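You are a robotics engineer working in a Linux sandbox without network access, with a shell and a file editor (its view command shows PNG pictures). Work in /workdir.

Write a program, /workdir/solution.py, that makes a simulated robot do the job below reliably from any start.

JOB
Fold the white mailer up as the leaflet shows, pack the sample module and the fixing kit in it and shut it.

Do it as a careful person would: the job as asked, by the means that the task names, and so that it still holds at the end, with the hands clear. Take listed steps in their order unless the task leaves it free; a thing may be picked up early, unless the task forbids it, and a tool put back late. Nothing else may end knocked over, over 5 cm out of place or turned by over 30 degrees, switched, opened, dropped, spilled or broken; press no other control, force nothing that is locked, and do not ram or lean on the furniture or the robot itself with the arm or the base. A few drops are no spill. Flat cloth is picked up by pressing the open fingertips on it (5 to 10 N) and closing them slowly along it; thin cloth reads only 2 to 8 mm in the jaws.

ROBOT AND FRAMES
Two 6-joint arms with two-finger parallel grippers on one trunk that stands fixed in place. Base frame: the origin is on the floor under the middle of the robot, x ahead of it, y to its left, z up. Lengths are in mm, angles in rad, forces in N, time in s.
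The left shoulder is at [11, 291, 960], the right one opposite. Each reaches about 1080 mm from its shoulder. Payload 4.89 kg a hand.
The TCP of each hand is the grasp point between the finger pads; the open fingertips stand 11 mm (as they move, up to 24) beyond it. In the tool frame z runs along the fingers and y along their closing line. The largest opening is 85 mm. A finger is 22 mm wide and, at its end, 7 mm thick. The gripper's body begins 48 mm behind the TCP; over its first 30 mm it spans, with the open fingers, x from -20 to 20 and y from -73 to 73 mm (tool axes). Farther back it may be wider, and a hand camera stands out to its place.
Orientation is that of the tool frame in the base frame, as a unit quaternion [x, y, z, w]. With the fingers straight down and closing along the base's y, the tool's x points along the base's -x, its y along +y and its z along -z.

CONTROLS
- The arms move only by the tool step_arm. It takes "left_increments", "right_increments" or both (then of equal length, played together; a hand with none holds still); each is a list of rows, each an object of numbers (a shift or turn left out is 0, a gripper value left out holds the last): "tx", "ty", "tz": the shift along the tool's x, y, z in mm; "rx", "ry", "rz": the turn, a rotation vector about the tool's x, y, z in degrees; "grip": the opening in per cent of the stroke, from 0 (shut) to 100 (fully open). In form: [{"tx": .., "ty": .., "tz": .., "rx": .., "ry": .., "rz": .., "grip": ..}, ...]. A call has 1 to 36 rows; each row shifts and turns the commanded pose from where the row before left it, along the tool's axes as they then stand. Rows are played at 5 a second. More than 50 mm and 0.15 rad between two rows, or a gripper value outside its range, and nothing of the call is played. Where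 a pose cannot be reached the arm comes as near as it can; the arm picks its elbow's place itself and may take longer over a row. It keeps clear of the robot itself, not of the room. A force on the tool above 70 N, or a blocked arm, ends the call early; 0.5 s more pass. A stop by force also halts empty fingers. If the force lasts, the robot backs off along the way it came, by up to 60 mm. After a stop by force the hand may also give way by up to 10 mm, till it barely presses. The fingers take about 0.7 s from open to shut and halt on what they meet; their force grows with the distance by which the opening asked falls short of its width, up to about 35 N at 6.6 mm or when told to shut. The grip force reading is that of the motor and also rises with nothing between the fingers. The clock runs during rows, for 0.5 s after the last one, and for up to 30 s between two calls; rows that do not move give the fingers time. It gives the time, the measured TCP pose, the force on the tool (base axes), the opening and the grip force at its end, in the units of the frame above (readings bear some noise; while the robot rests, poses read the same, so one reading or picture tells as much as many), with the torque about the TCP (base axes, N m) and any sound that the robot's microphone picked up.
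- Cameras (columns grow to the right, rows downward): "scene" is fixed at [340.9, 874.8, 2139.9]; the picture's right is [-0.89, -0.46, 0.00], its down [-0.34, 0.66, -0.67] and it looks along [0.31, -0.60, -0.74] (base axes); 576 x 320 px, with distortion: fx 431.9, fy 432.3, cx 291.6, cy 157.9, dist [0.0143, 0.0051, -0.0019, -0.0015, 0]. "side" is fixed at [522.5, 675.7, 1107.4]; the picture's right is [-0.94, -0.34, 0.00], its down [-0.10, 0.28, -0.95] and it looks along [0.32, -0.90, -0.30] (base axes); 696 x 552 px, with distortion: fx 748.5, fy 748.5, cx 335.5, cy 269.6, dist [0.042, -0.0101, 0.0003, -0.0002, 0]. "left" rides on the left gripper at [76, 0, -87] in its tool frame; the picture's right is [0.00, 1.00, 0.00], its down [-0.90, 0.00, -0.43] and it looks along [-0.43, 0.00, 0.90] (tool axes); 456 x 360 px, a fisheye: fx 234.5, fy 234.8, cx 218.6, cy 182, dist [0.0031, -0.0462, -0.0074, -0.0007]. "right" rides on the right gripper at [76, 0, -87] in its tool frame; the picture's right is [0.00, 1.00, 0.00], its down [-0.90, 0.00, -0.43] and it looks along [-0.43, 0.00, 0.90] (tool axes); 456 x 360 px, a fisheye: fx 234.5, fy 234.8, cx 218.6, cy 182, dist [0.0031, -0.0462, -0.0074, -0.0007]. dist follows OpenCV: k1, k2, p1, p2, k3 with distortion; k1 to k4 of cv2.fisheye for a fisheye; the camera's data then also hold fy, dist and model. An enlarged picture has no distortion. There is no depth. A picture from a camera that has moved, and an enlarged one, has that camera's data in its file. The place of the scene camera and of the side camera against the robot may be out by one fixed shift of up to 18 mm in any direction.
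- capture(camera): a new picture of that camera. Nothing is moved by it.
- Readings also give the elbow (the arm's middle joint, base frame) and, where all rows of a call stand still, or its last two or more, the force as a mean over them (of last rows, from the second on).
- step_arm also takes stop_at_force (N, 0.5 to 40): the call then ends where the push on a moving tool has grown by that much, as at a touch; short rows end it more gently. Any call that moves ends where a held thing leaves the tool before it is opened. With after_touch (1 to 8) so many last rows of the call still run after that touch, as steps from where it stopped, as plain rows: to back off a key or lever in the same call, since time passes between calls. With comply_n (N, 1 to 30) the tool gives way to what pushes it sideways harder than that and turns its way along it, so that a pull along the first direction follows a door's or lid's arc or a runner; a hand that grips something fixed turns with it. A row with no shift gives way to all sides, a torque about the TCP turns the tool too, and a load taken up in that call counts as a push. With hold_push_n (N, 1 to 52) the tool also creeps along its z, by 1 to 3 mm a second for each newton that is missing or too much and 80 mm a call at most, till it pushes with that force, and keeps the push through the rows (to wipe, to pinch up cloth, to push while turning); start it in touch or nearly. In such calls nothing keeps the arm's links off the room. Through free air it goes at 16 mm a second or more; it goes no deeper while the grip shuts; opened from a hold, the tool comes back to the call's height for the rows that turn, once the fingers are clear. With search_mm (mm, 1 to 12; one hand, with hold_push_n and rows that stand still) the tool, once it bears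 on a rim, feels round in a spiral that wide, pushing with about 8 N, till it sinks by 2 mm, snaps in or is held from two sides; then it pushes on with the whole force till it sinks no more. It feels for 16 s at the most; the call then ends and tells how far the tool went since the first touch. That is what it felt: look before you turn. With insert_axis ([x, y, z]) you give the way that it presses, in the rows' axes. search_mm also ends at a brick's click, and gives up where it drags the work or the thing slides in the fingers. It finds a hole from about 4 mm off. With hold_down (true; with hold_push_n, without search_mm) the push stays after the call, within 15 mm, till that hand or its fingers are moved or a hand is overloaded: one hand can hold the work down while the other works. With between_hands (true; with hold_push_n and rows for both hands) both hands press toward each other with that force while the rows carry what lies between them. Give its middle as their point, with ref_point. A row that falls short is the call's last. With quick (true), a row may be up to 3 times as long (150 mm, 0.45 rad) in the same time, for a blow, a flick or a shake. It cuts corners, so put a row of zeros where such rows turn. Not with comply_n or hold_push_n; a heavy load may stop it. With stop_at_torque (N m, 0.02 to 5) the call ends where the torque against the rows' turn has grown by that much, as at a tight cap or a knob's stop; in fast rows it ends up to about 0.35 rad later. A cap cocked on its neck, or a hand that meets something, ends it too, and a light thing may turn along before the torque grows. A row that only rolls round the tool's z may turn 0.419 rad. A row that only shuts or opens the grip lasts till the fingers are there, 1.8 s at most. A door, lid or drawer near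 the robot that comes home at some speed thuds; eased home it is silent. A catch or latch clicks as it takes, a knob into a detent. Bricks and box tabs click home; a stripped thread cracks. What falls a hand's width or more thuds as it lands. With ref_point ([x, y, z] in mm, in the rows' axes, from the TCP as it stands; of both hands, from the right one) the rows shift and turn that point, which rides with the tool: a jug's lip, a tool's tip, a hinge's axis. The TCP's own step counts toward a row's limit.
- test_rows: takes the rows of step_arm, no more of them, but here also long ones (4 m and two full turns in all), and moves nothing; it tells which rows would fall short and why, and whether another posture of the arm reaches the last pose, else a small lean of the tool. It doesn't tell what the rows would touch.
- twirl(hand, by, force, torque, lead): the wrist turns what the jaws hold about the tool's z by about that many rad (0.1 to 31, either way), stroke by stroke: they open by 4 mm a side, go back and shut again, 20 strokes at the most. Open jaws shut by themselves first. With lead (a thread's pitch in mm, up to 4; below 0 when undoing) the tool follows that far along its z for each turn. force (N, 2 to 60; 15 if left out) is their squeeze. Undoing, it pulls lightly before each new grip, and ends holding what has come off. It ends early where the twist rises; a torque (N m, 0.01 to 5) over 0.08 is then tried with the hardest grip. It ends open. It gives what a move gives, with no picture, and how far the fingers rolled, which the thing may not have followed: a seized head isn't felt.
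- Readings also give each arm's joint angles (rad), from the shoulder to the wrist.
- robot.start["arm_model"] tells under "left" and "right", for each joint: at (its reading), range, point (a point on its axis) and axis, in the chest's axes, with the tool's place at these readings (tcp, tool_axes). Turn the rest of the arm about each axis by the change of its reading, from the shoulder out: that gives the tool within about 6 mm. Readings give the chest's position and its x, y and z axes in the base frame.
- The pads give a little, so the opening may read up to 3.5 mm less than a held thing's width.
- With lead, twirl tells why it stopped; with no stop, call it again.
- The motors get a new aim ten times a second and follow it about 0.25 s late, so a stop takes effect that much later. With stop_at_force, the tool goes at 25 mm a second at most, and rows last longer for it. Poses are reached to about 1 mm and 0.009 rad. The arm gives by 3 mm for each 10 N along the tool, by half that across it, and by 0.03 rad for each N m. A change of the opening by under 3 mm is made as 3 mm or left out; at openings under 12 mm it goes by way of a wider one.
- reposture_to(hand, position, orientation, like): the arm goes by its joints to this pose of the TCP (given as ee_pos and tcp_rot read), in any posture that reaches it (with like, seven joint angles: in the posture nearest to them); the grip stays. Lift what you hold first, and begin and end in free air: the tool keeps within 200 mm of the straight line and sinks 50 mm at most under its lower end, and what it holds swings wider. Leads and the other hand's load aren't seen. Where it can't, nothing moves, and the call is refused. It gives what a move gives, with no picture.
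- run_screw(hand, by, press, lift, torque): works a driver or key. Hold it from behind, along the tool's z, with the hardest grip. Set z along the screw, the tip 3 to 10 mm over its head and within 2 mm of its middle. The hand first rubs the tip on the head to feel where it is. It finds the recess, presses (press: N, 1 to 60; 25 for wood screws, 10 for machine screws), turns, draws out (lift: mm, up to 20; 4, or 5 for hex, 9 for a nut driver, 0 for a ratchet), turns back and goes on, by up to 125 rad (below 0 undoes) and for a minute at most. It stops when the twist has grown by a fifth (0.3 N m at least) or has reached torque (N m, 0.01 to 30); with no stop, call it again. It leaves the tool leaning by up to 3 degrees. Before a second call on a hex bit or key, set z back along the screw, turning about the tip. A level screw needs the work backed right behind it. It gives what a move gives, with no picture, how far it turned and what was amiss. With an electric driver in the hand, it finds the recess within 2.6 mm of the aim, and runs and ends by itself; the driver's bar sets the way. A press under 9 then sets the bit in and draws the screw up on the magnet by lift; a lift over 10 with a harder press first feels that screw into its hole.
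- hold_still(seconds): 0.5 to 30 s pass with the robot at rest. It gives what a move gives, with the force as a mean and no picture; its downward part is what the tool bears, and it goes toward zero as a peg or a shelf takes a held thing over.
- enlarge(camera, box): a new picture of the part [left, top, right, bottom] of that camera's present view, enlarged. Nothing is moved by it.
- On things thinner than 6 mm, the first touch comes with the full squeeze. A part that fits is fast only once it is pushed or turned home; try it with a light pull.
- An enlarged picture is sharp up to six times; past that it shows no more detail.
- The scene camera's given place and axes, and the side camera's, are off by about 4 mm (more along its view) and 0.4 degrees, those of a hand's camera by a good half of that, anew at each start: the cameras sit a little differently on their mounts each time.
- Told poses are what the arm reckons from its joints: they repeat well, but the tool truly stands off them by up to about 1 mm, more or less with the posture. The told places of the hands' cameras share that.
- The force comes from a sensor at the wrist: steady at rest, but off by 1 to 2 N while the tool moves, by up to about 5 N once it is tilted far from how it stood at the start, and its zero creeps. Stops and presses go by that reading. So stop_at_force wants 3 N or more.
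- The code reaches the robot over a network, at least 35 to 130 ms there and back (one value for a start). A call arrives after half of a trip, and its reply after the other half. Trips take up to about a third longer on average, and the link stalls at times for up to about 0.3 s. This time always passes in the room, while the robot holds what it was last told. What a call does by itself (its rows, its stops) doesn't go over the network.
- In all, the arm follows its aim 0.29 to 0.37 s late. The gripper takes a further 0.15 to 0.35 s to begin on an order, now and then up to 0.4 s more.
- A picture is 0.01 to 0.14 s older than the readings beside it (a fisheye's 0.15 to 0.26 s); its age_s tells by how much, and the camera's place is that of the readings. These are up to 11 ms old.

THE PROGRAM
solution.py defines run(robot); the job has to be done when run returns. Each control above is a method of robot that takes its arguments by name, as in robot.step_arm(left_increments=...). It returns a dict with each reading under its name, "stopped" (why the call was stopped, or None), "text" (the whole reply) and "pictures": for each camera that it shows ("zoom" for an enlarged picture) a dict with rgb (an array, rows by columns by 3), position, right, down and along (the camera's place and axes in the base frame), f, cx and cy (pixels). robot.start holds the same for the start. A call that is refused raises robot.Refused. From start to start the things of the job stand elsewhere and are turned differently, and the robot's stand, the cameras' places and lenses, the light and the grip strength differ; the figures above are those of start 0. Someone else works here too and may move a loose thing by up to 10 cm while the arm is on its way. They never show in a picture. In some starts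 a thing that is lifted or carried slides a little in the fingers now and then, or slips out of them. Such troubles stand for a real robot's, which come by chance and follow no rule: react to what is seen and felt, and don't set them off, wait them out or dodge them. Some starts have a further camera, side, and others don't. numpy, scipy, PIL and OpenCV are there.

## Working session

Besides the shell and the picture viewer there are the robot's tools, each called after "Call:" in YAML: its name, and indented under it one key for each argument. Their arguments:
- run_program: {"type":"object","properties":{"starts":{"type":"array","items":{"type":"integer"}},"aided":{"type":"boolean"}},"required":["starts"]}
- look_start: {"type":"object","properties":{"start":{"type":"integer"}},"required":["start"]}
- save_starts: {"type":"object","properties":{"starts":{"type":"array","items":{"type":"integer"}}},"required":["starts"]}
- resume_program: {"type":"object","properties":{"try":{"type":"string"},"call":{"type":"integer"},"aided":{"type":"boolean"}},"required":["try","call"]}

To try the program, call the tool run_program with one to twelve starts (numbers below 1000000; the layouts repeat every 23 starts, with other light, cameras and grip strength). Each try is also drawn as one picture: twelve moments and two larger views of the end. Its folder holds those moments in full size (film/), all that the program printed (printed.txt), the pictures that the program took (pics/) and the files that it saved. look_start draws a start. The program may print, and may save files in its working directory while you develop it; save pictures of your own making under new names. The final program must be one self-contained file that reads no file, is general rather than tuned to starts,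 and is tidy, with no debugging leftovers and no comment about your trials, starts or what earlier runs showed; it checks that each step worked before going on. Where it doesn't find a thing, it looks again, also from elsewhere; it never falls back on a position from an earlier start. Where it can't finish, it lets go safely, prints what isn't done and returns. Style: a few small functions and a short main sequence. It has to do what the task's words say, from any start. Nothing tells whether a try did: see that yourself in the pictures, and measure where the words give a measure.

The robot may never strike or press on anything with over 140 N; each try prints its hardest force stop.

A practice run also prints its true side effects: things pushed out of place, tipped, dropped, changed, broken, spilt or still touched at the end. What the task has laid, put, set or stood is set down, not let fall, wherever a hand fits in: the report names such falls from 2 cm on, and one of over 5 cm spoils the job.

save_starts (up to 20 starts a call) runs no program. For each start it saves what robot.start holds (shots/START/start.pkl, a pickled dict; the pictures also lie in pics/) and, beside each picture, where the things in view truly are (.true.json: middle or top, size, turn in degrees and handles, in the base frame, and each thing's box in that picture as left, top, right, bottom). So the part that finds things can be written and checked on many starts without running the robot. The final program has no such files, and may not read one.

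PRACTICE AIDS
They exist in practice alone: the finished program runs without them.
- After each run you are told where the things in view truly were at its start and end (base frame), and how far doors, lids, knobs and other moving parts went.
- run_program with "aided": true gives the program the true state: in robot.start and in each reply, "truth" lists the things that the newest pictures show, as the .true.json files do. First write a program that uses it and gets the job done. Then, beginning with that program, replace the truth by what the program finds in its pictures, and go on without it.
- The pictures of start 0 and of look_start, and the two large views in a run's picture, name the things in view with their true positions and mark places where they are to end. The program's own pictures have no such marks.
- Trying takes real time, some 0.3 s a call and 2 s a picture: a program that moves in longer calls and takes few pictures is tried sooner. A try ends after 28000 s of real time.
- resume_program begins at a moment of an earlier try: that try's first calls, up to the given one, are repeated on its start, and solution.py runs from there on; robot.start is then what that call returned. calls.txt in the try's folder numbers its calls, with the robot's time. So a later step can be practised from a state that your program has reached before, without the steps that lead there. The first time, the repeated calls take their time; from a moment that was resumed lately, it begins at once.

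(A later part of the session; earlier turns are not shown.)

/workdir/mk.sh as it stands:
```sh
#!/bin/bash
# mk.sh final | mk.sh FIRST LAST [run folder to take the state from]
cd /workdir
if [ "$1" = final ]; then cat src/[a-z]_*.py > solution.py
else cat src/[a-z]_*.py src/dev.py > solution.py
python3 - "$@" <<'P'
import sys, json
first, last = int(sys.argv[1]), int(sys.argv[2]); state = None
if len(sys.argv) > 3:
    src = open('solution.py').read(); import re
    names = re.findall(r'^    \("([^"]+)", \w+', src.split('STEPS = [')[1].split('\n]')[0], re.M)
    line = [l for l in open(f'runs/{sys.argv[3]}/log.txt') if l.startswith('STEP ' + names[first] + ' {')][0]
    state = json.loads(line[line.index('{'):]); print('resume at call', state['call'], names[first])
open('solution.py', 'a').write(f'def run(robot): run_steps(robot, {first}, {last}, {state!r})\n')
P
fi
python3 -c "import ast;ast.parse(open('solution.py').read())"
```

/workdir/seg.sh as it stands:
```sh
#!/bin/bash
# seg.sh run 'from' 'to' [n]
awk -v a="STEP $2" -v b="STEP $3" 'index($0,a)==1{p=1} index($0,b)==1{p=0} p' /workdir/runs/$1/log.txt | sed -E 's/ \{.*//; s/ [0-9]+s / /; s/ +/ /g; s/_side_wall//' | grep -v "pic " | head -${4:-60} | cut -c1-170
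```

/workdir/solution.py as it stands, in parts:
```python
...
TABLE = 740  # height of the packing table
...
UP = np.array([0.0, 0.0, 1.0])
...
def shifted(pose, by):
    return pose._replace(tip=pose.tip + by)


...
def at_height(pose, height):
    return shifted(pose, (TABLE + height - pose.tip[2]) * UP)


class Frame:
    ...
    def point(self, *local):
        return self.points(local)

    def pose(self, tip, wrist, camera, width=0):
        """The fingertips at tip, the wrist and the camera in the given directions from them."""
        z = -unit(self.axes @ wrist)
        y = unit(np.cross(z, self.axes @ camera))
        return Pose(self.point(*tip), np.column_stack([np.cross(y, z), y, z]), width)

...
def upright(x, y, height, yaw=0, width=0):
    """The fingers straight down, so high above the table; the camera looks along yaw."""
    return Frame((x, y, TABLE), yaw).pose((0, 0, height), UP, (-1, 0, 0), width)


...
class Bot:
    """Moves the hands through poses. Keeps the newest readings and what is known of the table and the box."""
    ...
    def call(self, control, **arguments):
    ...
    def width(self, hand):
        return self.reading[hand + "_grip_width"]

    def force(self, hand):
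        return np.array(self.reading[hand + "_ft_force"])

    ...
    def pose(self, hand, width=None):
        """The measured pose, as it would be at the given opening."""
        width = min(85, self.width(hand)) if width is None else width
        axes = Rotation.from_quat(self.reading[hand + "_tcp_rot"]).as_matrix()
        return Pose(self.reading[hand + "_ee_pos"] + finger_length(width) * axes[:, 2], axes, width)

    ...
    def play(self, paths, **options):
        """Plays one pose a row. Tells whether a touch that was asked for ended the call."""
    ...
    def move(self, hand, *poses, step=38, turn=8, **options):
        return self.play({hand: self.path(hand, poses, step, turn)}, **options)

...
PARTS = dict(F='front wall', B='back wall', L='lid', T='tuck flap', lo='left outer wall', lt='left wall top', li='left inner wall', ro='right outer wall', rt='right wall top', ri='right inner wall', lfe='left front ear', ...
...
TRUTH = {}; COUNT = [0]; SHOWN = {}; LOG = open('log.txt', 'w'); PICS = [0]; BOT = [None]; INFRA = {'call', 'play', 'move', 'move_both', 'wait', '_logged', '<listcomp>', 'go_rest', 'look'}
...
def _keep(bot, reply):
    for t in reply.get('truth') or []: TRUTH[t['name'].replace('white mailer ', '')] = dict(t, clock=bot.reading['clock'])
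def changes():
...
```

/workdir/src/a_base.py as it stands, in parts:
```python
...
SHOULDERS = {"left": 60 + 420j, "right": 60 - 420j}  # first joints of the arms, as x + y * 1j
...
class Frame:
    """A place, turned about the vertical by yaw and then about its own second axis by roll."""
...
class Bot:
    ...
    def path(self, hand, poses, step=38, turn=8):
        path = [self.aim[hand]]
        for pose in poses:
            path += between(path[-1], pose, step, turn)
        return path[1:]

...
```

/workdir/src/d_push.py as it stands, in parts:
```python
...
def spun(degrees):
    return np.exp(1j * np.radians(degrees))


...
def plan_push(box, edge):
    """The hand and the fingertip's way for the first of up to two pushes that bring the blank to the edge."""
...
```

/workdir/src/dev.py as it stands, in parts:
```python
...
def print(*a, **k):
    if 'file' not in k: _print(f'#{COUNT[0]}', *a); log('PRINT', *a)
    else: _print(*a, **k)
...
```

```bash
cd /workdir && ./seg.sh 038_start4 "finding" "locking the right" 220 | cut -c1-150
```

```text
STEP finding the table and the blank
#1 survey:359 l F=0,0,0 w=0.0 z=260 r F=-1,0,0 w=0.0 z=260 box(751,-179,741;-104,0) mod(943,43,752;130,0) kit(866,-547,749;-166,0) 
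#5 survey:359 l F=-1,0,0 w=0.0 z=260 r F=-1,0,0 w=0.0 z=260 
#9 survey:359 l F=0,0,0 w=0.0 z=289 r F=0,0,0 w=0.0 z=289 
 FIT FLAT n=6 (752,-179;-104) share=0.65 err 0.8,-0.4,-0.3
STEP putting the sample module aside
#13 spot_item:767 l F=0,-1,0 w=85.2 z=290 r F=0,0,0 w=0.0 z=289 
#17 pick:810 l F=1,2,1 w=81.9 z=109 
 FIT item n=1 (943,45;130) share=1.00 err -0.1,1.6,-0.5
#20 pick:810 l F=1,2,0 w=81.9 z=109 
 FIT item n=1 (944,42;130) share=1.00 err 1.0,-0.8,-0.3
#23 pick:815 l F=1,1,0 w=81.9 z=39 
#24 pick:816 l F=2,1,1 w=82.5 z=14 
#25 pick:817 l F=1,1,1 w=56.4 z=14 
#26 put_aside:840 l F=0,1,0 w=56.4 z=30 mod(809,270,768;180,0) 
#27 set_down:826 l F=-1,1,1 w=56.4 z=14 mod(809,270,752;180,0) STOP stopped in row 1 (left hand): the force on the tool changed 
#28 set_down:828 l F=0,1,1 w=62.4 z=13 
#29 set_down:829 l F=0,1,1 w=62.4 z=72 
#30 set_down:830 l F=0,0,0 w=0.0 z=292 
#31 spot_item:767 l F=0,0,0 w=85.2 z=291 r F=0,0,0 w=0.0 z=289 
STEP putting the fixing kit aside
#35 spot_item:767 l F=0,0,0 w=0.0 z=291 r F=0,0,0 w=85.2 z=290 
#39 pick:810 r F=0,0,0 w=67.2 z=109 
 FIT item n=1 (865,-548;-166) share=1.00 err -0.9,-1.2,0.2
#42 pick:810 r F=0,0,0 w=67.2 z=109 
 FIT item n=1 (866,-549;-166) share=1.00 err -0.3,-1.6,-0.1
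#45 pick:815 r F=0,0,1 w=67.2 z=33 
#46 pick:816 r F=0,0,0 w=67.2 z=7 
#47 pick:817 r F=0,0,0 w=38.1 z=8 
#48 put_aside:840 r F=0,0,0 w=38.1 z=22 kit(782,-599,764;-180,0) 
#49 set_down:826 r F=0,0,2 w=38.1 z=8 kit(782,-599,749;-180,0) STOP stopped in row 1 (right hand): the force on the tool changed 
#50 set_down:828 r F=0,0,1 w=45.9 z=7 
#51 set_down:829 r F=0,0,0 w=45.9 z=67 
#52 set_down:830 r F=0,0,0 w=0.0 z=290 
#53 spot_item:767 l F=0,0,0 w=0.0 z=291 r F=0,0,1 w=85.2 z=291 
#57 spot_item:767 l F=0,0,0 w=0.0 z=262 r F=0,-1,0 w=85.2 z=260 
#61 spot_item:770 l F=0,0,0 w=0.0 z=292 r F=0,0,0 w=0.0 z=290 
STEP raising the back wall
 FIT FLAT n=2 (752,-180;-104) share=0.74 err 1.2,-0.7,-0.3
#65 push_along:471 r F=0,0,0 w=0.0 z=30 
 FIT FLAT n=1 (752,-180;-104) share=0.92 err 1.0,-1.1,-0.3
#68 push_along:473 r F=0,0,0 w=0.0 z=8 
#69 push_along:475 r F=0,0,2 w=0.0 z=-0 STOP stopped in row 7 (right hand): the force on the tool changed 
#70 push_along:478 r F=-2,0,5 w=0.0 z=-0 
#71 push_along:481 r F=4,-2,4 w=0.0 z=-0 box(734,-162,741;-113,0) 
#72 push_along:481 r F=4,-3,6 w=0.0 z=-1 box(717,-134,742;-124,0) 
#73 push_along:481 r F=4,-5,7 w=0.0 z=-0 box(707,-105,742;-136,0) 
#74 push_along:481 r F=2,-4,5 w=0.0 z=-0 box(703,-89,741;-142,0) 
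#75 push_along:484 r F=0,0,0 w=0.0 z=7 
#76 push_along:485 r F=0,0,0 w=0.0 z=290 
 FIT FLAT n=2 (704,-88;-142) share=0.78 err 1.3,0.4,-0.5
#80 push_along:471 r F=0,0,1 w=0.0 z=29 
 FIT FLAT n=1 (704,-89;-142) share=0.86 err 1.4,-1.2,-0.3
#83 push_along:473 r F=0,0,0 w=0.0 z=7 
#84 push_along:475 r F=0,0,1 w=0.0 z=-1 STOP stopped in row 7 (right hand): the force on the tool changed 
#85 push_along:478 r F=-1,0,4 w=0.0 z=-1 
#86 push_along:481 r F=3,4,5 w=0.0 z=-0 box(692,-92,742;-149,0) 
#87 push_along:481 r F=5,3,7 w=0.0 z=-0 box(679,-98,742;-159,0) 
#88 push_along:481 r F=5,2,6 w=0.0 z=-0 box(667,-100,741;-169,0) 
#89 push_along:481 r F=7,3,8 w=0.0 z=-0 box(657,-101,742;-179,0) 
#90 push_along:481 r F=7,2,6 w=0.0 z=-1 box(646,-100,741;170,0) 
#91 push_along:484 r F=0,0,0 w=0.0 z=6 
#92 push_along:485 r F=0,0,0 w=0.0 z=288 
 FIT FLAT n=2 (648,-101;169) share=0.91 err 1.8,-0.8,0.3
#96 hold_down:507 l F=1,0,0 w=0.0 z=15 
#97 hold_down:508 l F=-6,2,21 w=0.0 z=9 
 FIT FLAT n=1 (648,-100;169) share=0.86 err 1.5,-0.1,0.3
#100 scoop:536 r F=0,-1,1 w=0.0 z=-21 
#101 scoop:537 r F=0,-1,0 w=0.0 z=-21 
#102 raise_back_wall:551 r F=-1,-2,1 w=0.0 z=89 F=2 B=124 L=6 
#103 let_up:514 l F=0,0,0 w=0.0 z=283 
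#104 raise_back_wall:553 r F=-8,-15,27 w=0.0 z=37 B=144 L=1 ro=-2 lbe=-12 rbe=-12 box(648,-95,741;169,0) 
#105 raise_back_wall:554 B=152 lbe=-42 rbe=-42 
#106 raise_back_wall:555 r F=0,-1,0 w=0.0 z=47 B=89 lbe=-19 rbe=-19 box(649,-91,741;169,0) 
#107 raise_back_wall:556 r F=0,0,0 w=0.0 z=289 
 FIT BACK_UP n=2 (789,74;132) share=0.26 err 140.4,165.3,-36.6
#111 find_box:383 l F=0,0,0 w=0.0 z=260 r F=0,-1,0 w=0.0 z=260 
 FIT BACK_UP n=2 (752,-75;111) share=0.14 err 103.2,16.3,-57.6
#115 find_box:386 l F=0,0,0 w=0.0 z=290 r F=0,0,0 w=0.0 z=288 
#116 find_box:383 l F=0,0,0 w=0.0 z=259 r F=0,-1,0 w=0.0 z=259 
 FIT BACK_UP n=2 (653,-91;168) share=0.62 err 3.7,-0.2,-0.5
#120 find_box:386 l F=0,0,0 w=0.0 z=290 r F=0,0,0 w=0.0 z=289 
 CLEAR [35.9 50.3 54.3]
STEP raising the front wall
 FIT BACK_UP n=2 (652,-93;169) share=0.59 err 3.4,-1.5,-0.3
#124 carry_by_lid:568 r F=0,0,0 w=80.4 z=250 
 FIT BACK_UP n=1 (653,-93;169) share=0.94 err 3.9,-1.7,-0.4
#127 carry_by_lid:570 r F=0,0,1 w=80.4 z=190 
#128 carry_by_lid:571 r F=0,-1,0 w=2.7 z=190 box(650,-88,742;169,0) 
#129 carry_by_lid:573 r F=-1,-1,0 w=2.7 z=225 B=78 box(660,-62,766;-115,12) 
#130 carry_by_lid:574 r F=0,-1,0 w=2.7 z=190 B=90 ro=-0 box(658,-61,742;-115,0) 
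#131 carry_by_lid:575 r F=0,0,0 w=69.9 z=190 
#132 carry_by_lid:576 r F=0,0,0 w=0.0 z=288 
 FIT BACK_UP n=2 (659,-59;-115) share=0.95 err 0.7,1.6,-0.3
#136 hold_down:507 l F=2,0,0 w=0.0 z=12 
#137 hold_down:508 l F=-5,1,20 w=0.0 z=6 
 FIT BACK_UP n=1 (659,-58;-116) share=0.81 err 1.3,4.0,0.2
#140 scoop:536 r F=0,0,0 w=0.0 z=-17 
#141 scoop:537 r F=-1,1,0 w=0.0 z=-17 F=5 B=89 
#142 raise_front_wall:598 r F=-8,-2,8 w=0.0 z=33 F=143 B=87 lfe=-15 rfe=-15 box(661,-66,741;-113,0) 
#143 raise_front_wall:599 lfe=-21 rfe=-21 
#144 raise_front_wall:600 r F=1,-1,0 w=0.0 z=42 F=83 lfe=-8 rfe=-8 
#145 raise_front_wall:601 r F=1,-1,-1 w=0.0 z=76 
#146 let_up:514 l F=0,0,0 w=0.0 z=282 
#147 raise_front_wall:603 r F=-1,0,0 w=0.0 z=289 
 FIT ENDS_UP n=2 (662,-65;-113) share=0.91 err -0.2,0.7,-0.2
 CLEAR [ 9.2 17.9 26.7]
STEP setting the box square
 FIT ENDS_UP n=2 (662,-65;-113) share=0.89 err -0.2,0.7,-0.2
#154 take_front_wall:634 l F=1,1,0 w=60.0 z=73 
#155 take_front_wall:635 l F=0,0,0 w=60.0 z=21 
#156 take_front_wall:636 l F=2,0,1 w=2.7 z=14 F=75 
#157 bring_to_workplace:653 l F=0,1,1 w=2.7 z=14 box(705,-61,742;-90,0) 
 FIT ENDS_UP n=1 (705,-61;-90) share=0.62 err -0.2,0.5,0.1
STEP folding the right ears in
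#160 hold_for:663 l F=0,1,1 w=2.7 z=14 
#161 hold_for:669 r F=0,0,0 w=0.0 z=169 
#162 fold_round:680 r F=0,-1,0 w=0.0 z=21 B=85 
#163 fold_round:681 r F=1,-1,0 w=0.0 z=21 rfe=168 
#164 fold_round:682 r F=0,0,0 w=0.0 z=21 rfe=86 
#165 fold_round:680 r F=-1,0,0 w=0.0 z=21 
#166 fold_round:681 r F=-2,-1,0 w=0.0 z=21 B=75 rbe=170 
#167 fold_round:682 r F=0,-1,0 w=0.0 z=21 rbe=87 
#168 fold_ears:689 r F=0,-1,0 w=0.0 z=99 
 CLEAR [ 4.8 7.4 10.5]
 CLEAR [ 9.5 12.6 15.6]
#171 fold_ears:693 r F=0,0,0 w=0.0 z=169 
STEP folding the left ears in
#172 take_front_wall:634 r F=0,-1,0 w=59.7 z=73 
#173 take_front_wall:635 r F=-1,0,1 w=59.7 z=21 
#174 take_front_wall:636 r F=-2,-1,0 w=2.7 z=14 
#175 let_go:643 l F=0,0,0 w=44.1 z=16 box(707,-60,742;-90,0) 
#176 let_go:644 l F=1,1,0 w=0.0 z=209 
#177 hold_for:669 l F=1,0,0 w=0.0 z=170 
#178 fold_round:680 l F=1,1,0 w=0.0 z=22 
#179 fold_round:681 l F=3,1,0 w=0.0 z=20 lfe=171 
#180 fold_round:682 l F=2,0,0 w=0.0 z=21 lfe=87 
#181 fold_round:680 l F=1,1,0 w=0.0 z=21 
#182 fold_round:681 l F=1,2,1 w=0.0 z=20 lbe=165 
#183 fold_round:682 l F=2,0,0 w=0.0 z=21 lbe=84 
#184 fold_ears:689 l F=2,1,0 w=0.0 z=99 
 CLEAR [ 7.4 10.1 13.3]
 CLEAR [ 7.6 10.6 14.1]
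#187 fold_ears:693 l F=2,1,0 w=0.0 z=169 
STEP raising the left wall
#188 hold_for:663 r F=0,0,0 w=2.7 z=14 
#189 hold_for:669 l F=1,0,0 w=0.0 z=169 
#190 raise:708 l F=1,0,0 w=0.0 z=13 
#191 raise:709 r F=-1,0,-1 w=2.7 z=37 F=72 ro=5 rt=2 ri=2 box(706,-63,771;-90,11) 
#192 raise:710 l F=1,1,0 w=0.0 z=12 
#193 raise:711 r F=-1,-1,1 w=2.7 z=15 F=75 lo=12 lt=7 li=6 ro=1 box(706,-60,742;-90,0) 
#194 raise:712 l F=1,2,0 w=0.0 z=106 lo=90 lfe=90 lbe=90 
#195 raise:713 l F=2,0,0 w=0.0 z=169 lt=1 li=1 lfe=87 
 CLEAR [66. 61.8 61.6]
STEP raising the right wall
#198 take_front_wall:634 l F=0,1,1 w=60.3 z=73 lo=41 lbe=84 
#199 take_front_wall:635 l F=0,1,0 w=60.3 z=21 
#200 take_front_wall:636 l F=1,1,0 w=2.7 z=14 
#201 let_go:643 r F=0,-1,0 w=44.1 z=16 
#202 let_go:644 r F=-1,0,0 w=0.0 z=209 
#203 hold_for:669 r F=0,0,1 w=0.0 z=169 
#204 raise:708 r F=0,-1,0 w=0.0 z=13 
#205 raise:709 l F=1,1,0 w=2.7 z=37 F=68 box(705,-58,767;-90,13) 
#206 raise:710 r F=0,-3,1 w=0.0 z=13 
#207 raise:711 l F=1,1,0 w=2.7 z=15 F=75 ro=12 rt=6 ri=6 box(706,-60,743;-90,1) 
#208 raise:712 r F=0,-2,0 w=0.0 z=107 ro=90 rfe=90 rbe=90 
#209 raise:713 r F=0,-1,0 w=0.0 z=168 rt=1 ri=1 rfe=86 
 CLEAR [63.4 60.3 58.7]
```

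```bash
cd /workdir && ./seg.sh 038_start22 "setting the box" "raising the left" 70 | cut -c1-150; ./seg.sh 038_start3 "folding the left ears" "raising the left" 70 | cut -c1-150
```

```text
STEP setting the box square
 FIT ENDS_UP n=2 (657,-57;-65) share=0.79 err 1.8,-1.8,0.1
#200 take_front_wall:634 l F=0,1,-2 w=60.4 z=74 
#201 take_front_wall:635 l F=0,2,-1 w=60.4 z=21 
#202 take_front_wall:636 l F=0,2,-1 w=2.8 z=15 F=75 
#203 bring_to_workplace:653 l F=-1,2,-1 w=2.8 z=15 box(707,-57,742;-90,0) 
 FIT ENDS_UP n=1 (698,-58;-86) share=0.55 err -8.8,-1.1,3.6
PRINT Trouble with setting the box square: the box has moved
#206 withdraw:222 l F=0,2,-2 w=24.8 z=20 
#207 withdraw:223 l F=-1,2,-1 w=24.8 z=270 
#208 withdraw:224 l F=0,0,0 w=0.0 z=289 
#209 withdraw:224 r F=0,1,0 w=0.0 z=289 
 FIT ENDS_UP n=2 (707,-58;-90) share=0.84 err 0.5,-0.7,0.1
#213 take_front_wall:634 l F=0,2,-1 w=60.0 z=74 
#214 take_front_wall:635 l F=0,2,-1 w=60.0 z=21 
#215 take_front_wall:636 l F=0,2,-1 w=2.8 z=15 
#216 bring_to_workplace:653 l F=0,1,-1 w=2.8 z=15 box(707,-59,742;-90,0) 
 FIT ENDS_UP n=1 (708,-59;-90) share=0.63 err 1.3,0.1,0.1
STEP folding the right ears in
#219 hold_for:663 l F=-1,2,-2 w=2.8 z=14 
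#220 hold_for:669 r F=0,0,1 w=0.0 z=169 B=81 
#221 fold_round:680 r F=0,0,1 w=0.0 z=20 
#222 fold_round:681 r F=1,1,0 w=0.0 z=20 rfe=171 
#223 fold_round:682 r F=-1,0,1 w=0.0 z=21 rfe=87 
#224 fold_round:680 r F=-1,0,1 w=0.0 z=22 
#225 fold_round:681 r F=-3,0,1 w=0.0 z=21 B=74 rbe=167 
#226 fold_round:682 r F=-1,1,1 w=0.0 z=22 rbe=85 
#227 fold_ears:689 r F=-1,1,0 w=0.0 z=99 
 CLEAR [ 6.7 9.2 11.9]
 CLEAR [ 9.6 12.9 15.7]
#230 fold_ears:693 r F=0,1,1 w=0.0 z=169 
STEP folding the left ears in
#231 take_front_wall:634 r F=0,1,0 w=60.4 z=74 
#232 take_front_wall:635 r F=-1,1,0 w=60.4 z=21 
#233 take_front_wall:636 r F=0,1,1 w=2.8 z=15 
#234 let_go:643 l F=-1,2,-1 w=44.0 z=18 
#235 let_go:644 l F=-1,1,0 w=0.0 z=210 
#236 hold_for:669 l F=-1,2,0 w=0.0 z=170 
#237 fold_round:680 l F=-1,2,0 w=0.0 z=22 
#238 fold_round:681 l F=0,2,0 w=0.0 z=21 lfe=170 
#239 fold_round:682 l F=-1,2,0 w=0.0 z=21 lfe=87 
#240 fold_round:680 l F=-2,2,0 w=0.0 z=21 
#241 fold_round:681 l F=-2,3,-1 w=0.0 z=21 B=72 lbe=167 lw=25 
#242 fold_round:682 l F=-1,1,-1 w=0.0 z=21 lbe=85 
#243 fold_ears:689 l F=0,2,0 w=0.0 z=99 
 CLEAR [ 4.8 7.9 10.7]
 CLEAR [ 8.3 11.6 15.1]
#246 fold_ears:693 l F=-1,1,0 w=0.0 z=169 
STEP folding the left ears in
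#172 take_front_wall:634 r F=1,1,1 w=60.5 z=73 
#173 take_front_wall:635 r F=1,1,1 w=60.5 z=21 
#174 take_front_wall:636 r F=3,1,0 w=2.7 z=15 
#175 let_go:643 l F=-1,0,-1 w=44.1 z=19 
#176 let_go:644 l F=-2,-3,-5 w=0.0 z=211 
#177 hold_for:669 l F=-2,-3,-4 w=0.0 z=171 
#178 fold_round:680 l F=-2,-4,-6 w=0.0 z=23 
#179 fold_round:681 l F=-1,-4,-5 w=0.0 z=23 lfe=169 
#180 fold_round:682 l F=-2,-4,-5 w=0.0 z=23 lfe=86 
#181 fold_round:680 l F=-2,-4,-5 w=0.0 z=22 
#182 fold_round:681 l F=-3,-2,-5 w=0.0 z=23 B=74 lbe=168 lw=10 box(758,-60,742;-91,0) 
#183 fold_round:682 l F=-2,-4,-6 w=0.0 z=23 lbe=86 
#184 fold_ears:689 l F=-1,-2,-5 w=0.0 z=101 
 CLEAR [ 7.8 10.7 13.1]
 CLEAR [ 8.5 11.8 15.3]
#187 fold_ears:693 l F=-2,-3,-5 w=0.0 z=170 
```

```bash
cd /workdir && ./seg.sh 038_start22 "raising the back" "raising the front" 150 | grep -v "push_along:4\(7[358]\|8[45]\)" | cut -c1-150; cat runs/038_start22/printed.txt | head -20
```

```text
STEP raising the back wall
 FIT FLAT n=2 (854,-343;39) share=0.80 err 2.0,-2.1,0.1
#42 push_along:471 r F=1,1,1 w=0.0 z=30 
 FIT FLAT n=1 (853,-344;39) share=0.74 err 1.0,-3.1,0.4
#48 push_along:481 r F=3,-2,4 w=0.0 z=-0 box(841,-329,742;33,0) 
#49 push_along:481 r F=6,-2,7 w=0.0 z=0 box(822,-311,742;24,0) 
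#50 push_along:481 r F=6,-6,10 w=0.0 z=-0 box(808,-290,742;14,0) 
#51 push_along:481 r F=3,-5,7 w=0.0 z=-0 box(799,-267,742;4,0) 
#52 push_along:481 r F=3,-4,7 w=0.0 z=-0 box(797,-261,741;1,0) 
 FIT FLAT n=2 (797,-261;1) share=0.67 err 1.1,-2.2,-0.2
#58 push_along:471 r F=1,0,0 w=0.0 z=30 
 FIT FLAT n=1 (796,-263;1) share=0.90 err 0.1,-3.5,-0.2
#64 push_along:481 r F=1,-5,6 w=0.0 z=-0 box(793,-242,742;-5,0) 
 FIT FLAT n=2 (794,-243;-6) share=0.71 err 0.9,-1.6,0.2
#70 push_along:471 r F=0,0,2 w=0.0 z=30 
 FIT FLAT n=1 (794,-244;-6) share=0.91 err 0.6,-3.0,0.4
#76 push_along:481 r F=1,1,3 w=0.0 z=-0 STOP stopped in row 4 (right hand): the force on the tool changed 
 FIT FLAT n=2 (794,-243;-6) share=0.70 err 1.0,-1.9,0.2
#82 push_along:471 r F=1,1,2 w=0.0 z=30 
 FIT FLAT n=1 (794,-244;-6) share=0.90 err 0.7,-3.1,0.5
#88 push_along:481 r F=3,2,4 w=0.0 z=-0 STOP stopped in row 3 (right hand): the force on the tool changed 
 FIT FLAT n=2 (794,-243;-6) share=0.70 err 1.0,-1.7,0.2
#94 push_along:471 r F=0,1,1 w=0.0 z=28 
 FIT FLAT n=1 (794,-244;-5) share=0.90 err 1.0,-3.0,0.5
#100 push_along:481 r F=0,0,2 w=0.0 z=0 STOP stopped in row 4 (right hand): the force on the tool passed stopped in row 4 (right hand): the force on t
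PRINT Trouble with raising the back wall: stopped in row 4 (right hand): the force on the tool passed its limit at 70 N (the readings are from after t
#101 withdraw:224 l F=0,0,0 w=0.0 z=290 
#102 withdraw:222 r F=0,0,0 w=0.0 z=5 
#103 withdraw:223 r F=0,1,0 w=0.0 z=270 
#104 withdraw:224 r F=0,1,0 w=0.0 z=290 
 FIT FLAT n=2 (794,-243;-6) share=0.70 err 0.7,-1.6,0.1
#108 push_along:471 r F=0,1,0 w=0.0 z=29 
 FIT FLAT n=1 (793,-244;-6) share=0.90 err 0.5,-2.9,0.5
#114 push_along:481 r F=2,-4,6 w=0.0 z=0 box(793,-236,742;-7,0) 
 FIT FLAT n=2 (794,-237;-8) share=0.69 err 0.9,-1.8,-0.7
#120 push_along:471 r F=1,0,1 w=0.0 z=30 
 FIT FLAT n=1 (793,-238;-7) share=0.89 err 0.4,-3.2,-0.4
#126 push_along:481 r F=2,-3,4 w=0.0 z=0 box(769,-210,742;-5,0) 
#127 push_along:481 r F=4,-4,7 w=0.0 z=0 box(734,-172,742;0,0) 
#128 push_along:481 r F=4,-5,8 w=0.0 z=-0 box(697,-133,742;4,0) 
 FIT FLAT n=2 (695,-132;5) share=0.89 err 0.9,-0.5,-0.4
#134 push_along:471 l F=-1,1,0 w=0.0 z=32 
 FIT FLAT n=1 (698,-129;5) share=0.80 err 3.8,1.6,-0.4
#140 push_along:481 l F=3,-3,4 w=0.0 z=-0 box(686,-118,742;12,0) 
#141 push_along:481 l F=4,-4,5 w=0.0 z=-0 box(678,-108,742;18,0) 
 FIT FLAT n=2 (679,-107;18) share=0.97 err 1.0,0.0,0.3
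#147 hold_down:507 r F=0,0,1 w=0.0 z=13 
#148 hold_down:508 r F=-5,1,19 w=0.0 z=9 
 FIT FLAT n=1 (678,-109;18) share=0.92 err 0.4,-2.1,0.4
#151 scoop:536 l F=-1,3,-2 w=0.0 z=-20 
#152 scoop:537 l F=-1,3,-2 w=0.0 z=-20 
#153 raise_back_wall:551 l F=0,2,0 w=0.0 z=89 B=119 L=17 
#154 let_up:514 r F=0,1,1 w=0.0 z=283 L=13 
#155 raise_back_wall:553 l F=-6,10,22 w=0.0 z=36 B=143 L=10 lbe=-9 rbe=-9 box(682,-117,741;18,0) 
#156 raise_back_wall:554 B=148 lbe=-28 rbe=-28 
#157 raise_back_wall:555 l F=-1,3,-1 w=0.0 z=47 B=88 lbe=-12 rbe=-12 box(683,-122,742;18,0) 
#158 raise_back_wall:556 l F=-1,0,-1 w=0.0 z=289 
 FIT BACK_UP n=2 (766,-175;57) share=0.19 err 83.1,-53.2,38.6
#162 find_box:383 l F=0,0,-1 w=0.0 z=261 r F=0,1,1 w=0.0 z=260 
 FIT BACK_UP n=2 (688,-122;18) share=0.35 err 4.5,0.2,-0.0
#166 find_box:386 l F=0,0,0 w=0.0 z=290 r F=0,2,0 w=0.0 z=290 
 CLEAR [3.2 5.6 7.3]
#100 Trouble with raising the back wall: stopped in row 4 (right hand): the force on the tool passed its limit at 70 N (the readings are from after the stop); the commanded pose is now the measured one
#205 Trouble with setting the box square: the box has moved
#308 Trouble with locking the left wall: the inner wall has not stayed down
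#325 Trouble with locking the left wall: the inner wall has not stayed down
#342 Trouble with locking the left wall: the inner wall has not stayed down
#345 GAVE UP at locking the left wall
```

```bash
cd /workdir && sed -n '68,102p' runs/038_start22/calls.txt | cut -c1-260; grep -E "^#(7[3-8]|8[5-9]|9[7-9]|100) " runs/038_start22/log.txt | cut -c1-200; ls runs/038_start22/film; cat > tmp/q1.py <<'E'
import sys; sys.path.insert(0,'/workdir')
G={}; exec(''.join(open('/workdir/src/'+f).read() for f in ('a_base.py','b_see.py','d_push.py')),G); globals().update(G)
for b in ((794,-243,-6),(794,-243,-5.5)):
    h,t=plan_push(Frame((b[0],b[1],740),b[2]),594)
    print(h,np.round(t), np.round((t[:3]-complex(*b[:2]))/spun(b[2])), abs(t-SHOULDERS[h]).round())
E
python3 tmp/q1.py
```

```text
68 88.8 s capture
69 88.9 s capture
70 91.5 s step_arm
71 92.5 s hold_still
72 92.6 s capture
73 93.5 s step_arm
74 95.5 s step_arm
75 96.4 s step_arm
76 97.7 s step_arm
77 99.0 s step_arm
78 101.7 s step_arm
79 102.8 s hold_still
80 102.8 s capture
81 102.9 s capture
82 105.5 s step_arm
83 106.5 s hold_still
84 106.6 s capture
85 107.6 s step_arm
86 109.4 s step_arm
87 110.3 s step_arm
88 111.6 s step_arm
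89 112.9 s step_arm
90 115.7 s step_arm
91 116.8 s hold_still
92 116.8 s capture
93 116.9 s capture
94 119.5 s step_arm
95 120.6 s hold_still
96 120.6 s capture
97 121.6 s step_arm
98 123.3 s step_arm
99 124.2 s step_arm
100 125.5 s step_arm
101 126.4 s step_arm
102 127.3 s step_arm
#73 94s push_along:473 r F=1,0,0 w=0.0 z=8   
#74 96s push_along:475 r F=0,1,2 w=0.0 z=-0  STOP stopped in row 7 (right hand): the force on the tool changed 
#75 96s push_along:478 r F=-2,1,7 w=0.0 z=-0   
#76 98s push_along:481 r F=1,1,3 w=0.0 z=-0  STOP stopped in row 4 (right hand): the force on the tool changed 
#77 99s push_along:484 r F=0,1,1 w=0.0 z=9   
#78 102s push_along:485 r F=0,1,0 w=0.0 z=290   
#85 108s push_along:473 r F=0,1,1 w=0.0 z=8   
#86 109s push_along:475 r F=0,0,1 w=0.0 z=-0  STOP stopped in row 7 (right hand): the force on the tool changed 
#87 110s push_along:478 r F=-1,0,5 w=0.0 z=-0   
#88 112s push_along:481 r F=3,2,4 w=0.0 z=-0  STOP stopped in row 3 (right hand): the force on the tool changed 
#89 113s push_along:484 r F=0,1,0 w=0.0 z=7   
#97 122s push_along:473 r F=0,0,0 w=0.0 z=6   
#98 123s push_along:475 r F=0,1,1 w=0.0 z=-0  STOP stopped in row 6 (right hand): the force on the tool changed 
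#99 124s push_along:478 r F=-1,1,6 w=0.0 z=-0   
#100 126s push_along:481 r F=0,0,2 w=0.0 z=0  STOP stopped in row 4 (right hand): the force on the tool passed  stopped in row 4 (right hand): the force on the tool passed its limit at 70 N (the readi
00_0s.png
01_28s.png
02_57s.png
03_84s.png
04_108s.png
05_140s.png
06_187s.png
07_235s.png
08_294s.png
09_367s.png
10_483s.png
11_584s.png
right [621.-303.j 633.-292.j 628.-278.j] [-166.-77.j -155.-66.j -161.-52.j] [573. 587. 586.]
right [621.-304.j 633.-294.j 629.-280.j] [-166.-77.j -155.-66.j -161.-52.j] [573. 587. 586.]
```

```bash
cd /workdir && ./mk.sh 0 1 && cat >> solution.py <<'E'
def run(robot):
    bot = Bot(robot); _keep(bot, robot.start)
    hand = 'right'
    bot.aim[hand] = at_height(bot.pose(hand, 0), bot.pose(hand, 0).tip[2] - TABLE - 2)
    print(bot.aim[hand].tip, bot.force(hand), changes())
    height = bot.aim[hand].tip[2] - TABLE
    way = bot.path(hand, [upright(633, -292, height), upright(628, -278, height), upright(625, -264, height)], step=3)
    for p in way:
        r = bot.move(hand, p, stop_at_force=20)
        m = TRUTH['white mailer']
        print(r, p.tip, bot.pose(hand).tip, bot.force(hand), np.array(m['centre']), round(m['yaw'], 1), {k: round(TRUTH[n]['now'], 1) for k, n in PARTS.items() if n in TRUTH and abs(TRUTH[n]['now']) > .3})
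        if r: break
    bot.call('capture', camera='right'); bot.call('enlarge', camera='scene', box=[220, 80, 360, 200])
E
```

```text
(no output)
```

Call:
resume_program:
  try: "038_start22"
  call: 75
  aided: true

```text
start 22: the program ran to its end; ended at 111 s after 18 calls; force stops 0; side effects: sp box left side is still touched; picture: runs/039_start22/film.png
truly, at the start (base frame, mm): white mailer middle [852.0, -341.0, 741.0], turned 39.0 degrees; sample module middle [889.0, 206.0, 752.0], turned -161.0 degrees; white mailer inside top [850.0, -338.0, 743.0], turned 39.0 degrees; fixing kit middle [705.0, -621.0, 749.0], turned -3.0 degrees; white mailer left inner wall middle [696.0, -469.0, 741.0], turned to 0.0 degrees (shut 90.0, open 0.0); white mailer left wall top middle [723.0, -447.0, 741.0], turned to 0.0 degrees (shut 90.0, open 0.0); white mailer left back ear middle [706.0, -351.0, 741.0], turned to 0.0 degrees (shut 90.0, open 0.0); white mailer left lid wing middle [658.0, -279.0, 741.0], turned to 0.0 degrees (shut 90.0, open 0.0); white mailer tuck flap middle [692.0, -146.0, 741.0], turned to -0.0 degrees (shut 90.0, open 0.0); white mailer left outer wall middle [751.0, -424.0, 741.0], turned to -0.0 degrees (shut 90.0, open 0.0); white mailer lid middle [744.0, -208.0, 741.0], turned to -0.0 degrees (shut 90.0, open 0.0); white mailer left front ear middle [814.0, -482.0, 741.0], turned to -0.0 degrees (shut 90.0, open 0.0); white mailer right lid wing middle [829.0, -138.0, 741.0], turned to 0.0 degrees (shut 90.0, open 0.0); white mailer back wall middle [797.0, -274.0, 741.0], turned to -0.0 degrees (shut 90.0, open 0.0)
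truly, at the end (base frame, mm): white mailer middle [792.0, -229.0, 742.0], turned -10.0 degrees; sample module middle [812.0, 270.0, 752.0], turned -180.0 degrees; white mailer inside top [792.0, -225.0, 743.0], turned -10.0 degrees; fixing kit middle [705.0, -621.0, 749.0], turned -3.0 degrees; white mailer left front ear middle [660.0, -294.0, 742.0], turned to 0.0 degrees (shut 90.0, open 0.0); white mailer left wall top middle [627.0, -202.0, 742.0], turned to -0.0 degrees (shut 90.0, open 0.0); white mailer left outer wall middle [663.0, -208.0, 742.0], turned to -0.0 degrees (shut 90.0, open 0.0); white mailer left inner wall middle [592.0, -196.0, 742.0], turned to 0.1 degrees (shut 90.0, open 0.0); white mailer left back ear middle [689.0, -126.0, 742.0], turned to 0.0 degrees (shut 90.0, open 0.0); white mailer front wall middle [777.0, -314.0, 742.0], turned to 0.0 degrees (shut 90.0, open 0.0); white mailer back wall middle [806.0, -144.0, 742.0], turned to -0.0 degrees (shut 90.0, open 0.0); white mailer left lid wing middle [711.0, -42.0, 742.0], turned to 0.0 degrees (shut 90.0, open 0.0); white mailer right front ear middle [895.0, -333.0, 742.0], turned to 0.0 degrees (shut 90.0, open 0.0); white mailer lid middle [820.0, -60.0, 742.0], turned to 0.0 degrees (shut 90.0, open 0.0); white mailer right outer wall middle [921.0, -251.0, 742.0], turned to -0.0 degrees (shut 90.0, open 0.0); white mailer right back ear middle [923.0, -165.0, 742.0], turned to 0.0 degrees (shut 90.0, open 0.0)
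truly, parts that move: white mailer left inner wall turns from 90 (shut) to 0 (open) degrees: 0 at the start, 0 to 0.1 on the way, 0.1 at the end; white mailer left wall top turns from 90 (shut) to 0 (open) degrees: 0 at the start, -0.1 to 0 on the way, -0 at the end; white mailer left back ear turns from 90 (shut) to 0 (open) degrees: 0 at the start, 0 to 0 on the way, 0 at the end; white mailer left lid wing turns from 90 (shut) to 0 (open) degrees: 0 at the start, 0 to 0 on the way, 0 at the end; white mailer tuck flap turns from 90 (shut) to 0 (open) degrees: -0 at the start, -0 to -0 on the way, -0 at the end; white mailer left outer wall turns from 90 (shut) to 0 (open) degrees: -0 at the start, -0 to -0 on the way, -0 at the end; white mailer lid turns from 90 (shut) to 0 (open) degrees: -0 at the start, -0 to -0 on the way, 0 at the end; white mailer left front ear turns from 90 (shut) to 0 (open) degrees: -0 at the start, -0 to -0 on the way, 0 at the end
#0 [ 620.8 -302.9  737.7] [-1.6  0.7  6.6] box(793,-241,742;-6,0) mod(812,270,752;-180,0) kit(705,-621,749;-3,0)
#1 False [ 622.8 -301.1  737.7] [ 621.1 -302.3  739.8] [-4.4 -3.1  7.5] [ 793. -241.  742.] -6.0 {}
#2 False [ 624.8 -299.3  737.7] [ 623.3 -300.2  739.9] [-5.2 -2.2  7.9] [ 793. -241.  742.] -6.0 {}
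#3 False [ 626.9 -297.4  737.7] [ 625.9 -297.7  739.9] [-3.7 -1.6  7.5] [ 793. -241.  742.] -6.0 {}
#4 False [ 628.9 -295.6  737.7] [ 627.6 -296.5  739.9] [-5.1 -1.   7.9] [ 793. -241.  742.] -6.0 {}
#5 False [ 631.  -293.8  737.7] [ 629.6 -295.2  739.8] [-4.3 -2.9  7.7] [ 793. -241.  742.] -6.0 {}
#6 False [ 633.  -292.   737.7] [ 631.5 -293.1  739.9] [-5.7 -2.   9.2] [ 793. -241.  742.] -5.0 {}
#7 False [ 632.  -289.2  737.7] [ 631.9 -290.7  739.7] [-0.7 -3.9  6.1] [ 794. -241.  742.] -5.0 {}
#8 False [ 631.  -286.4  737.7] [ 631.6 -288.2  739.9] [ 0.7 -4.4  5.8] [ 794. -241.  742.] -5.0 {}
#9 False [ 630.  -283.6  737.7] [ 630.4 -284.9  739.9] [ 2.2 -4.6  5.1] [ 793. -239.  742.] -6.0 {}
#10 False [ 629.  -280.8  737.7] [ 629.6 -282.8  739.9] [ 2.2 -4.2  5.8] [ 793. -238.  742.] -6.0 {}
#11 False [ 628.  -278.   737.7] [ 628.4 -279.4  740. ] [ 1.6 -3.9  5.3] [ 793. -237.  742.] -7.0 {}
#12 False [ 627.4 -275.2  737.7] [ 628.2 -277.3  739.9] [ 1.1 -5.   4.7] [ 793. -235.  742.] -7.0 {}
#13 False [ 626.8 -272.4  737.7] [ 627.5 -274.   740. ] [ 0.7 -5.1  5.8] [ 792. -234.  742.] -8.0 {}
#14 False [ 626.2 -269.6  737.7] [ 626.4 -270.9  740.1] [ 0.1 -5.   5.9] [ 792. -232.  742.] -9.0 {}
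#15 False [ 625.6 -266.8  737.7] [ 626.2 -268.7  740. ] [ 1.  -4.8  6.5] [ 792. -231.  742.] -9.0 {}
#16 False [ 625.  -264.   737.7] [ 625.6 -265.3  740.1] [ 1.8 -4.6  6.1] [ 792. -229.  742.] -10.0 {}
```

```bash
cd /workdir && ./mk.sh 0 1 && cat >> solution.py <<'E'
def run(robot):
    bot = Bot(robot); _keep(bot, robot.start)
    hand = 'right'
    bot.aim[hand] = at_height(bot.pose(hand, 0), bot.pose(hand, 0).tip[2] - TABLE - 2)
    height = bot.aim[hand].tip[2] - TABLE
    def show(r):
        m = TRUTH['white mailer']
        print(r, bot.aim[hand].tip, bot.pose(hand).tip, bot.force(hand), bot.reading['right_ft_torque'], bot.width(hand), np.array(m['centre']), round(m['yaw'], 1), {k: round(TRUTH[n]['now'], 1) for k, n in PARTS.items() if n in TRUTH and abs(TRUTH[n]['now']) > .3})
    way = bot.path(hand, [upright(633, -292.5, height), upright(628, -278, height)], step=5.5)
    show(bot.play({hand: way[:4]}))
    show(bot.play({hand: way[4:5]}))
    show(bot.play({hand: way[5:]}))
    for k in range(3):
        bot.move(hand, shifted(bot.aim[hand], 10 * UP))
        m = TRUTH['white mailer']; box = Frame((*m['centre'][:2], 740), m['yaw'])
        tr = [box.point(-166 + k, -77, 0), box.point(-155 + k, -66, 0), box.point(-161 + k, -52, 0)]
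        bot.move(hand, upright(*tr[0][:2], 8)); bot.move(hand, upright(*tr[0][:2], height), step=3)
        try: show(bot.move(hand, *[upright(*p[:2], height) for p in tr[1:]], step=8, stop_at_force=20))
        except Trouble as e: print(e)
E
```

```text
(no output)
```

Call:
resume_program:
  try: "038_start22"
  call: 75
  aided: true

```text
start 22: the program ran to its end; ended at 114 s after 15 calls; force stops 0; side effects: none; picture: runs/040_start22/film.png
truly, at the start (base frame, mm): white mailer middle [852.0, -341.0, 741.0], turned 39.0 degrees; sample module middle [889.0, 206.0, 752.0], turned -161.0 degrees; white mailer inside top [850.0, -338.0, 743.0], turned 39.0 degrees; fixing kit middle [705.0, -621.0, 749.0], turned -3.0 degrees; white mailer left inner wall middle [696.0, -469.0, 741.0], turned to 0.0 degrees (shut 90.0, open 0.0); white mailer left wall top middle [723.0, -447.0, 741.0], turned to 0.0 degrees (shut 90.0, open 0.0); white mailer left back ear middle [706.0, -351.0, 741.0], turned to 0.0 degrees (shut 90.0, open 0.0); white mailer left lid wing middle [658.0, -279.0, 741.0], turned to 0.0 degrees (shut 90.0, open 0.0); white mailer tuck flap middle [692.0, -146.0, 741.0], turned to -0.0 degrees (shut 90.0, open 0.0); white mailer left outer wall middle [751.0, -424.0, 741.0], turned to -0.0 degrees (shut 90.0, open 0.0); white mailer lid middle [744.0, -208.0, 741.0], turned to -0.0 degrees (shut 90.0, open 0.0); white mailer left front ear middle [814.0, -482.0, 741.0], turned to -0.0 degrees (shut 90.0, open 0.0); white mailer right lid wing middle [829.0, -138.0, 741.0], turned to 0.0 degrees (shut 90.0, open 0.0); white mailer back wall middle [797.0, -274.0, 741.0], turned to -0.0 degrees (shut 90.0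, open 0.0)
truly, at the end (base frame, mm): white mailer middle [792.0, -231.0, 742.0], turned -9.0 degrees; sample module middle [812.0, 270.0, 752.0], turned -180.0 degrees; white mailer inside top [792.0, -227.0, 743.0], turned -9.0 degrees; fixing kit middle [705.0, -621.0, 749.0], turned -3.0 degrees; white mailer left front ear middle [661.0, -296.0, 742.0], turned to 0.0 degrees (shut 90.0, open 0.0); white mailer left wall top middle [627.0, -204.0, 742.0], turned to 0.0 degrees (shut 90.0, open 0.0); white mailer left outer wall middle [662.0, -210.0, 742.0], turned to -0.0 degrees (shut 90.0, open 0.0); white mailer left inner wall middle [592.0, -199.0, 742.0], turned to 0.1 degrees (shut 90.0, open 0.0); white mailer front wall middle [778.0, -316.0, 742.0], turned to 0.0 degrees (shut 90.0, open 0.0); white mailer left back ear middle [688.0, -128.0, 742.0], turned to 0.0 degrees (shut 90.0, open 0.0); white mailer back wall middle [805.0, -145.0, 742.0], turned to -0.0 degrees (shut 90.0, open 0.0); white mailer left lid wing middle [709.0, -44.0, 742.0], turned to 0.0 degrees (shut 90.0, open 0.0); white mailer right front ear middle [896.0, -334.0, 742.0], turned to 0.0 degrees (shut 90.0, open 0.0); white mailer lid middle [819.0, -61.0, 742.0], turned to 0.0 degrees (shut 90.0, open 0.0); white mailer right outer wall middle [921.0, -251.0, 742.0], turned to -0.0 degrees (shut 90.0, open 0.0); white mailer right back ear middle [922.0, -166.0, 742.0], turned to 0.0 degrees (shut 90.0, open 0.0)
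truly, parts that move: white mailer left inner wall turns from 90 (shut) to 0 (open) degrees: 0 at the start, 0 to 0.1 on the way, 0.1 at the end; white mailer left wall top turns from 90 (shut) to 0 (open) degrees: 0 at the start, 0 to 0 on the way, 0 at the end; white mailer left back ear turns from 90 (shut) to 0 (open) degrees: 0 at the start, 0 to 0 on the way, 0 at the end; white mailer left lid wing turns from 90 (shut) to 0 (open) degrees: 0 at the start, 0 to 0 on the way, 0 at the end; white mailer tuck flap turns from 90 (shut) to 0 (open) degrees: -0 at the start, -0 to -0 on the way, -0 at the end; white mailer left outer wall turns from 90 (shut) to 0 (open) degrees: -0 at the start, -0 to -0 on the way, -0 at the end; white mailer lid turns from 90 (shut) to 0 (open) degrees: -0 at the start, -0 to -0 on the way, 0 at the end; white mailer left front ear turns from 90 (shut) to 0 (open) degrees: -0 at the start, -0 to -0 on the way, 0 at the end
#1 False [ 631.3 -287.7  737.7] [ 631.3 -288.8  739.8] [-0.3 -4.6  6.9] [-0.17, 0.05, -0.03] 0.0 [ 793. -241.  742.] -6.0 {}
#2 False [ 629.7 -282.8  737.7] [ 630.8 -284.5  740. ] [ 1.  -4.1  6.6] [-0.21, 0.03, -0.01] 0.0 [ 793. -239.  742.] -6.0 {}
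#3 False [ 628.  -278.   737.7] [ 629.  -279.5  740. ] [ 2.  -3.6  5.4] [-0.24, 0.08, -0.01] 0.0 [ 793. -237.  742.] -7.0 {}
#7 False [ 625.9 -268.   737.7] [ 626.3 -269.2  739.9] [ 1.8 -4.1  6.3] [-0.2, -0.03, 0.0] 0.0 [ 792. -231.  742.] -9.0 {}
#11 True [ 619.1 -279.   740. ] [ 619.1 -279.   740. ] [3.1 2.7 3.4] [-0.13, 0.1, 0.0] 0.0 [ 792. -231.  742.] -9.0 {}
#15 True [ 620.2 -280.3  739.9] [ 620.2 -280.3  739.9] [0.5 0.9 2.9] [-0.1, 0.07, -0.01] 0.0 [ 792. -231.  742.] -9.0 {}
```

```bash
cd /workdir && ./mk.sh 0 1 && cat >> solution.py <<'E'
def run(robot):
    bot = Bot(robot); _keep(bot, robot.start)
    hand = 'right'
    bot.aim[hand] = at_height(bot.pose(hand, 0), bot.pose(hand, 0).tip[2] - TABLE - 2)
    height = bot.aim[hand].tip[2] - TABLE
    def show(r):
        m = TRUTH['white mailer']
        print(r, bot.aim[hand].tip, bot.pose(hand).tip, bot.force(hand), np.array(m['centre']), round(m['yaw'], 1), {k: round(TRUTH[n]['now'], 1) for k, n in PARTS.items() if n in TRUTH and abs(TRUTH[n]['now']) > .1})
    for p in bot.path(hand, [upright(640, -297, height)], step=2.5)[2:]:
        show(bot.move(hand, p))
        if np.linalg.norm(bot.force(hand)) > 30: break
    bot.call('enlarge', camera='right', box=[130, 100, 330, 260])
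    bot.call('enlarge', camera='side', box=[380, 240, 620, 420])
    bot.move(hand, shifted(bot.aim[hand], (-10, 0, 20)))
E
```

```text
(no output)
```

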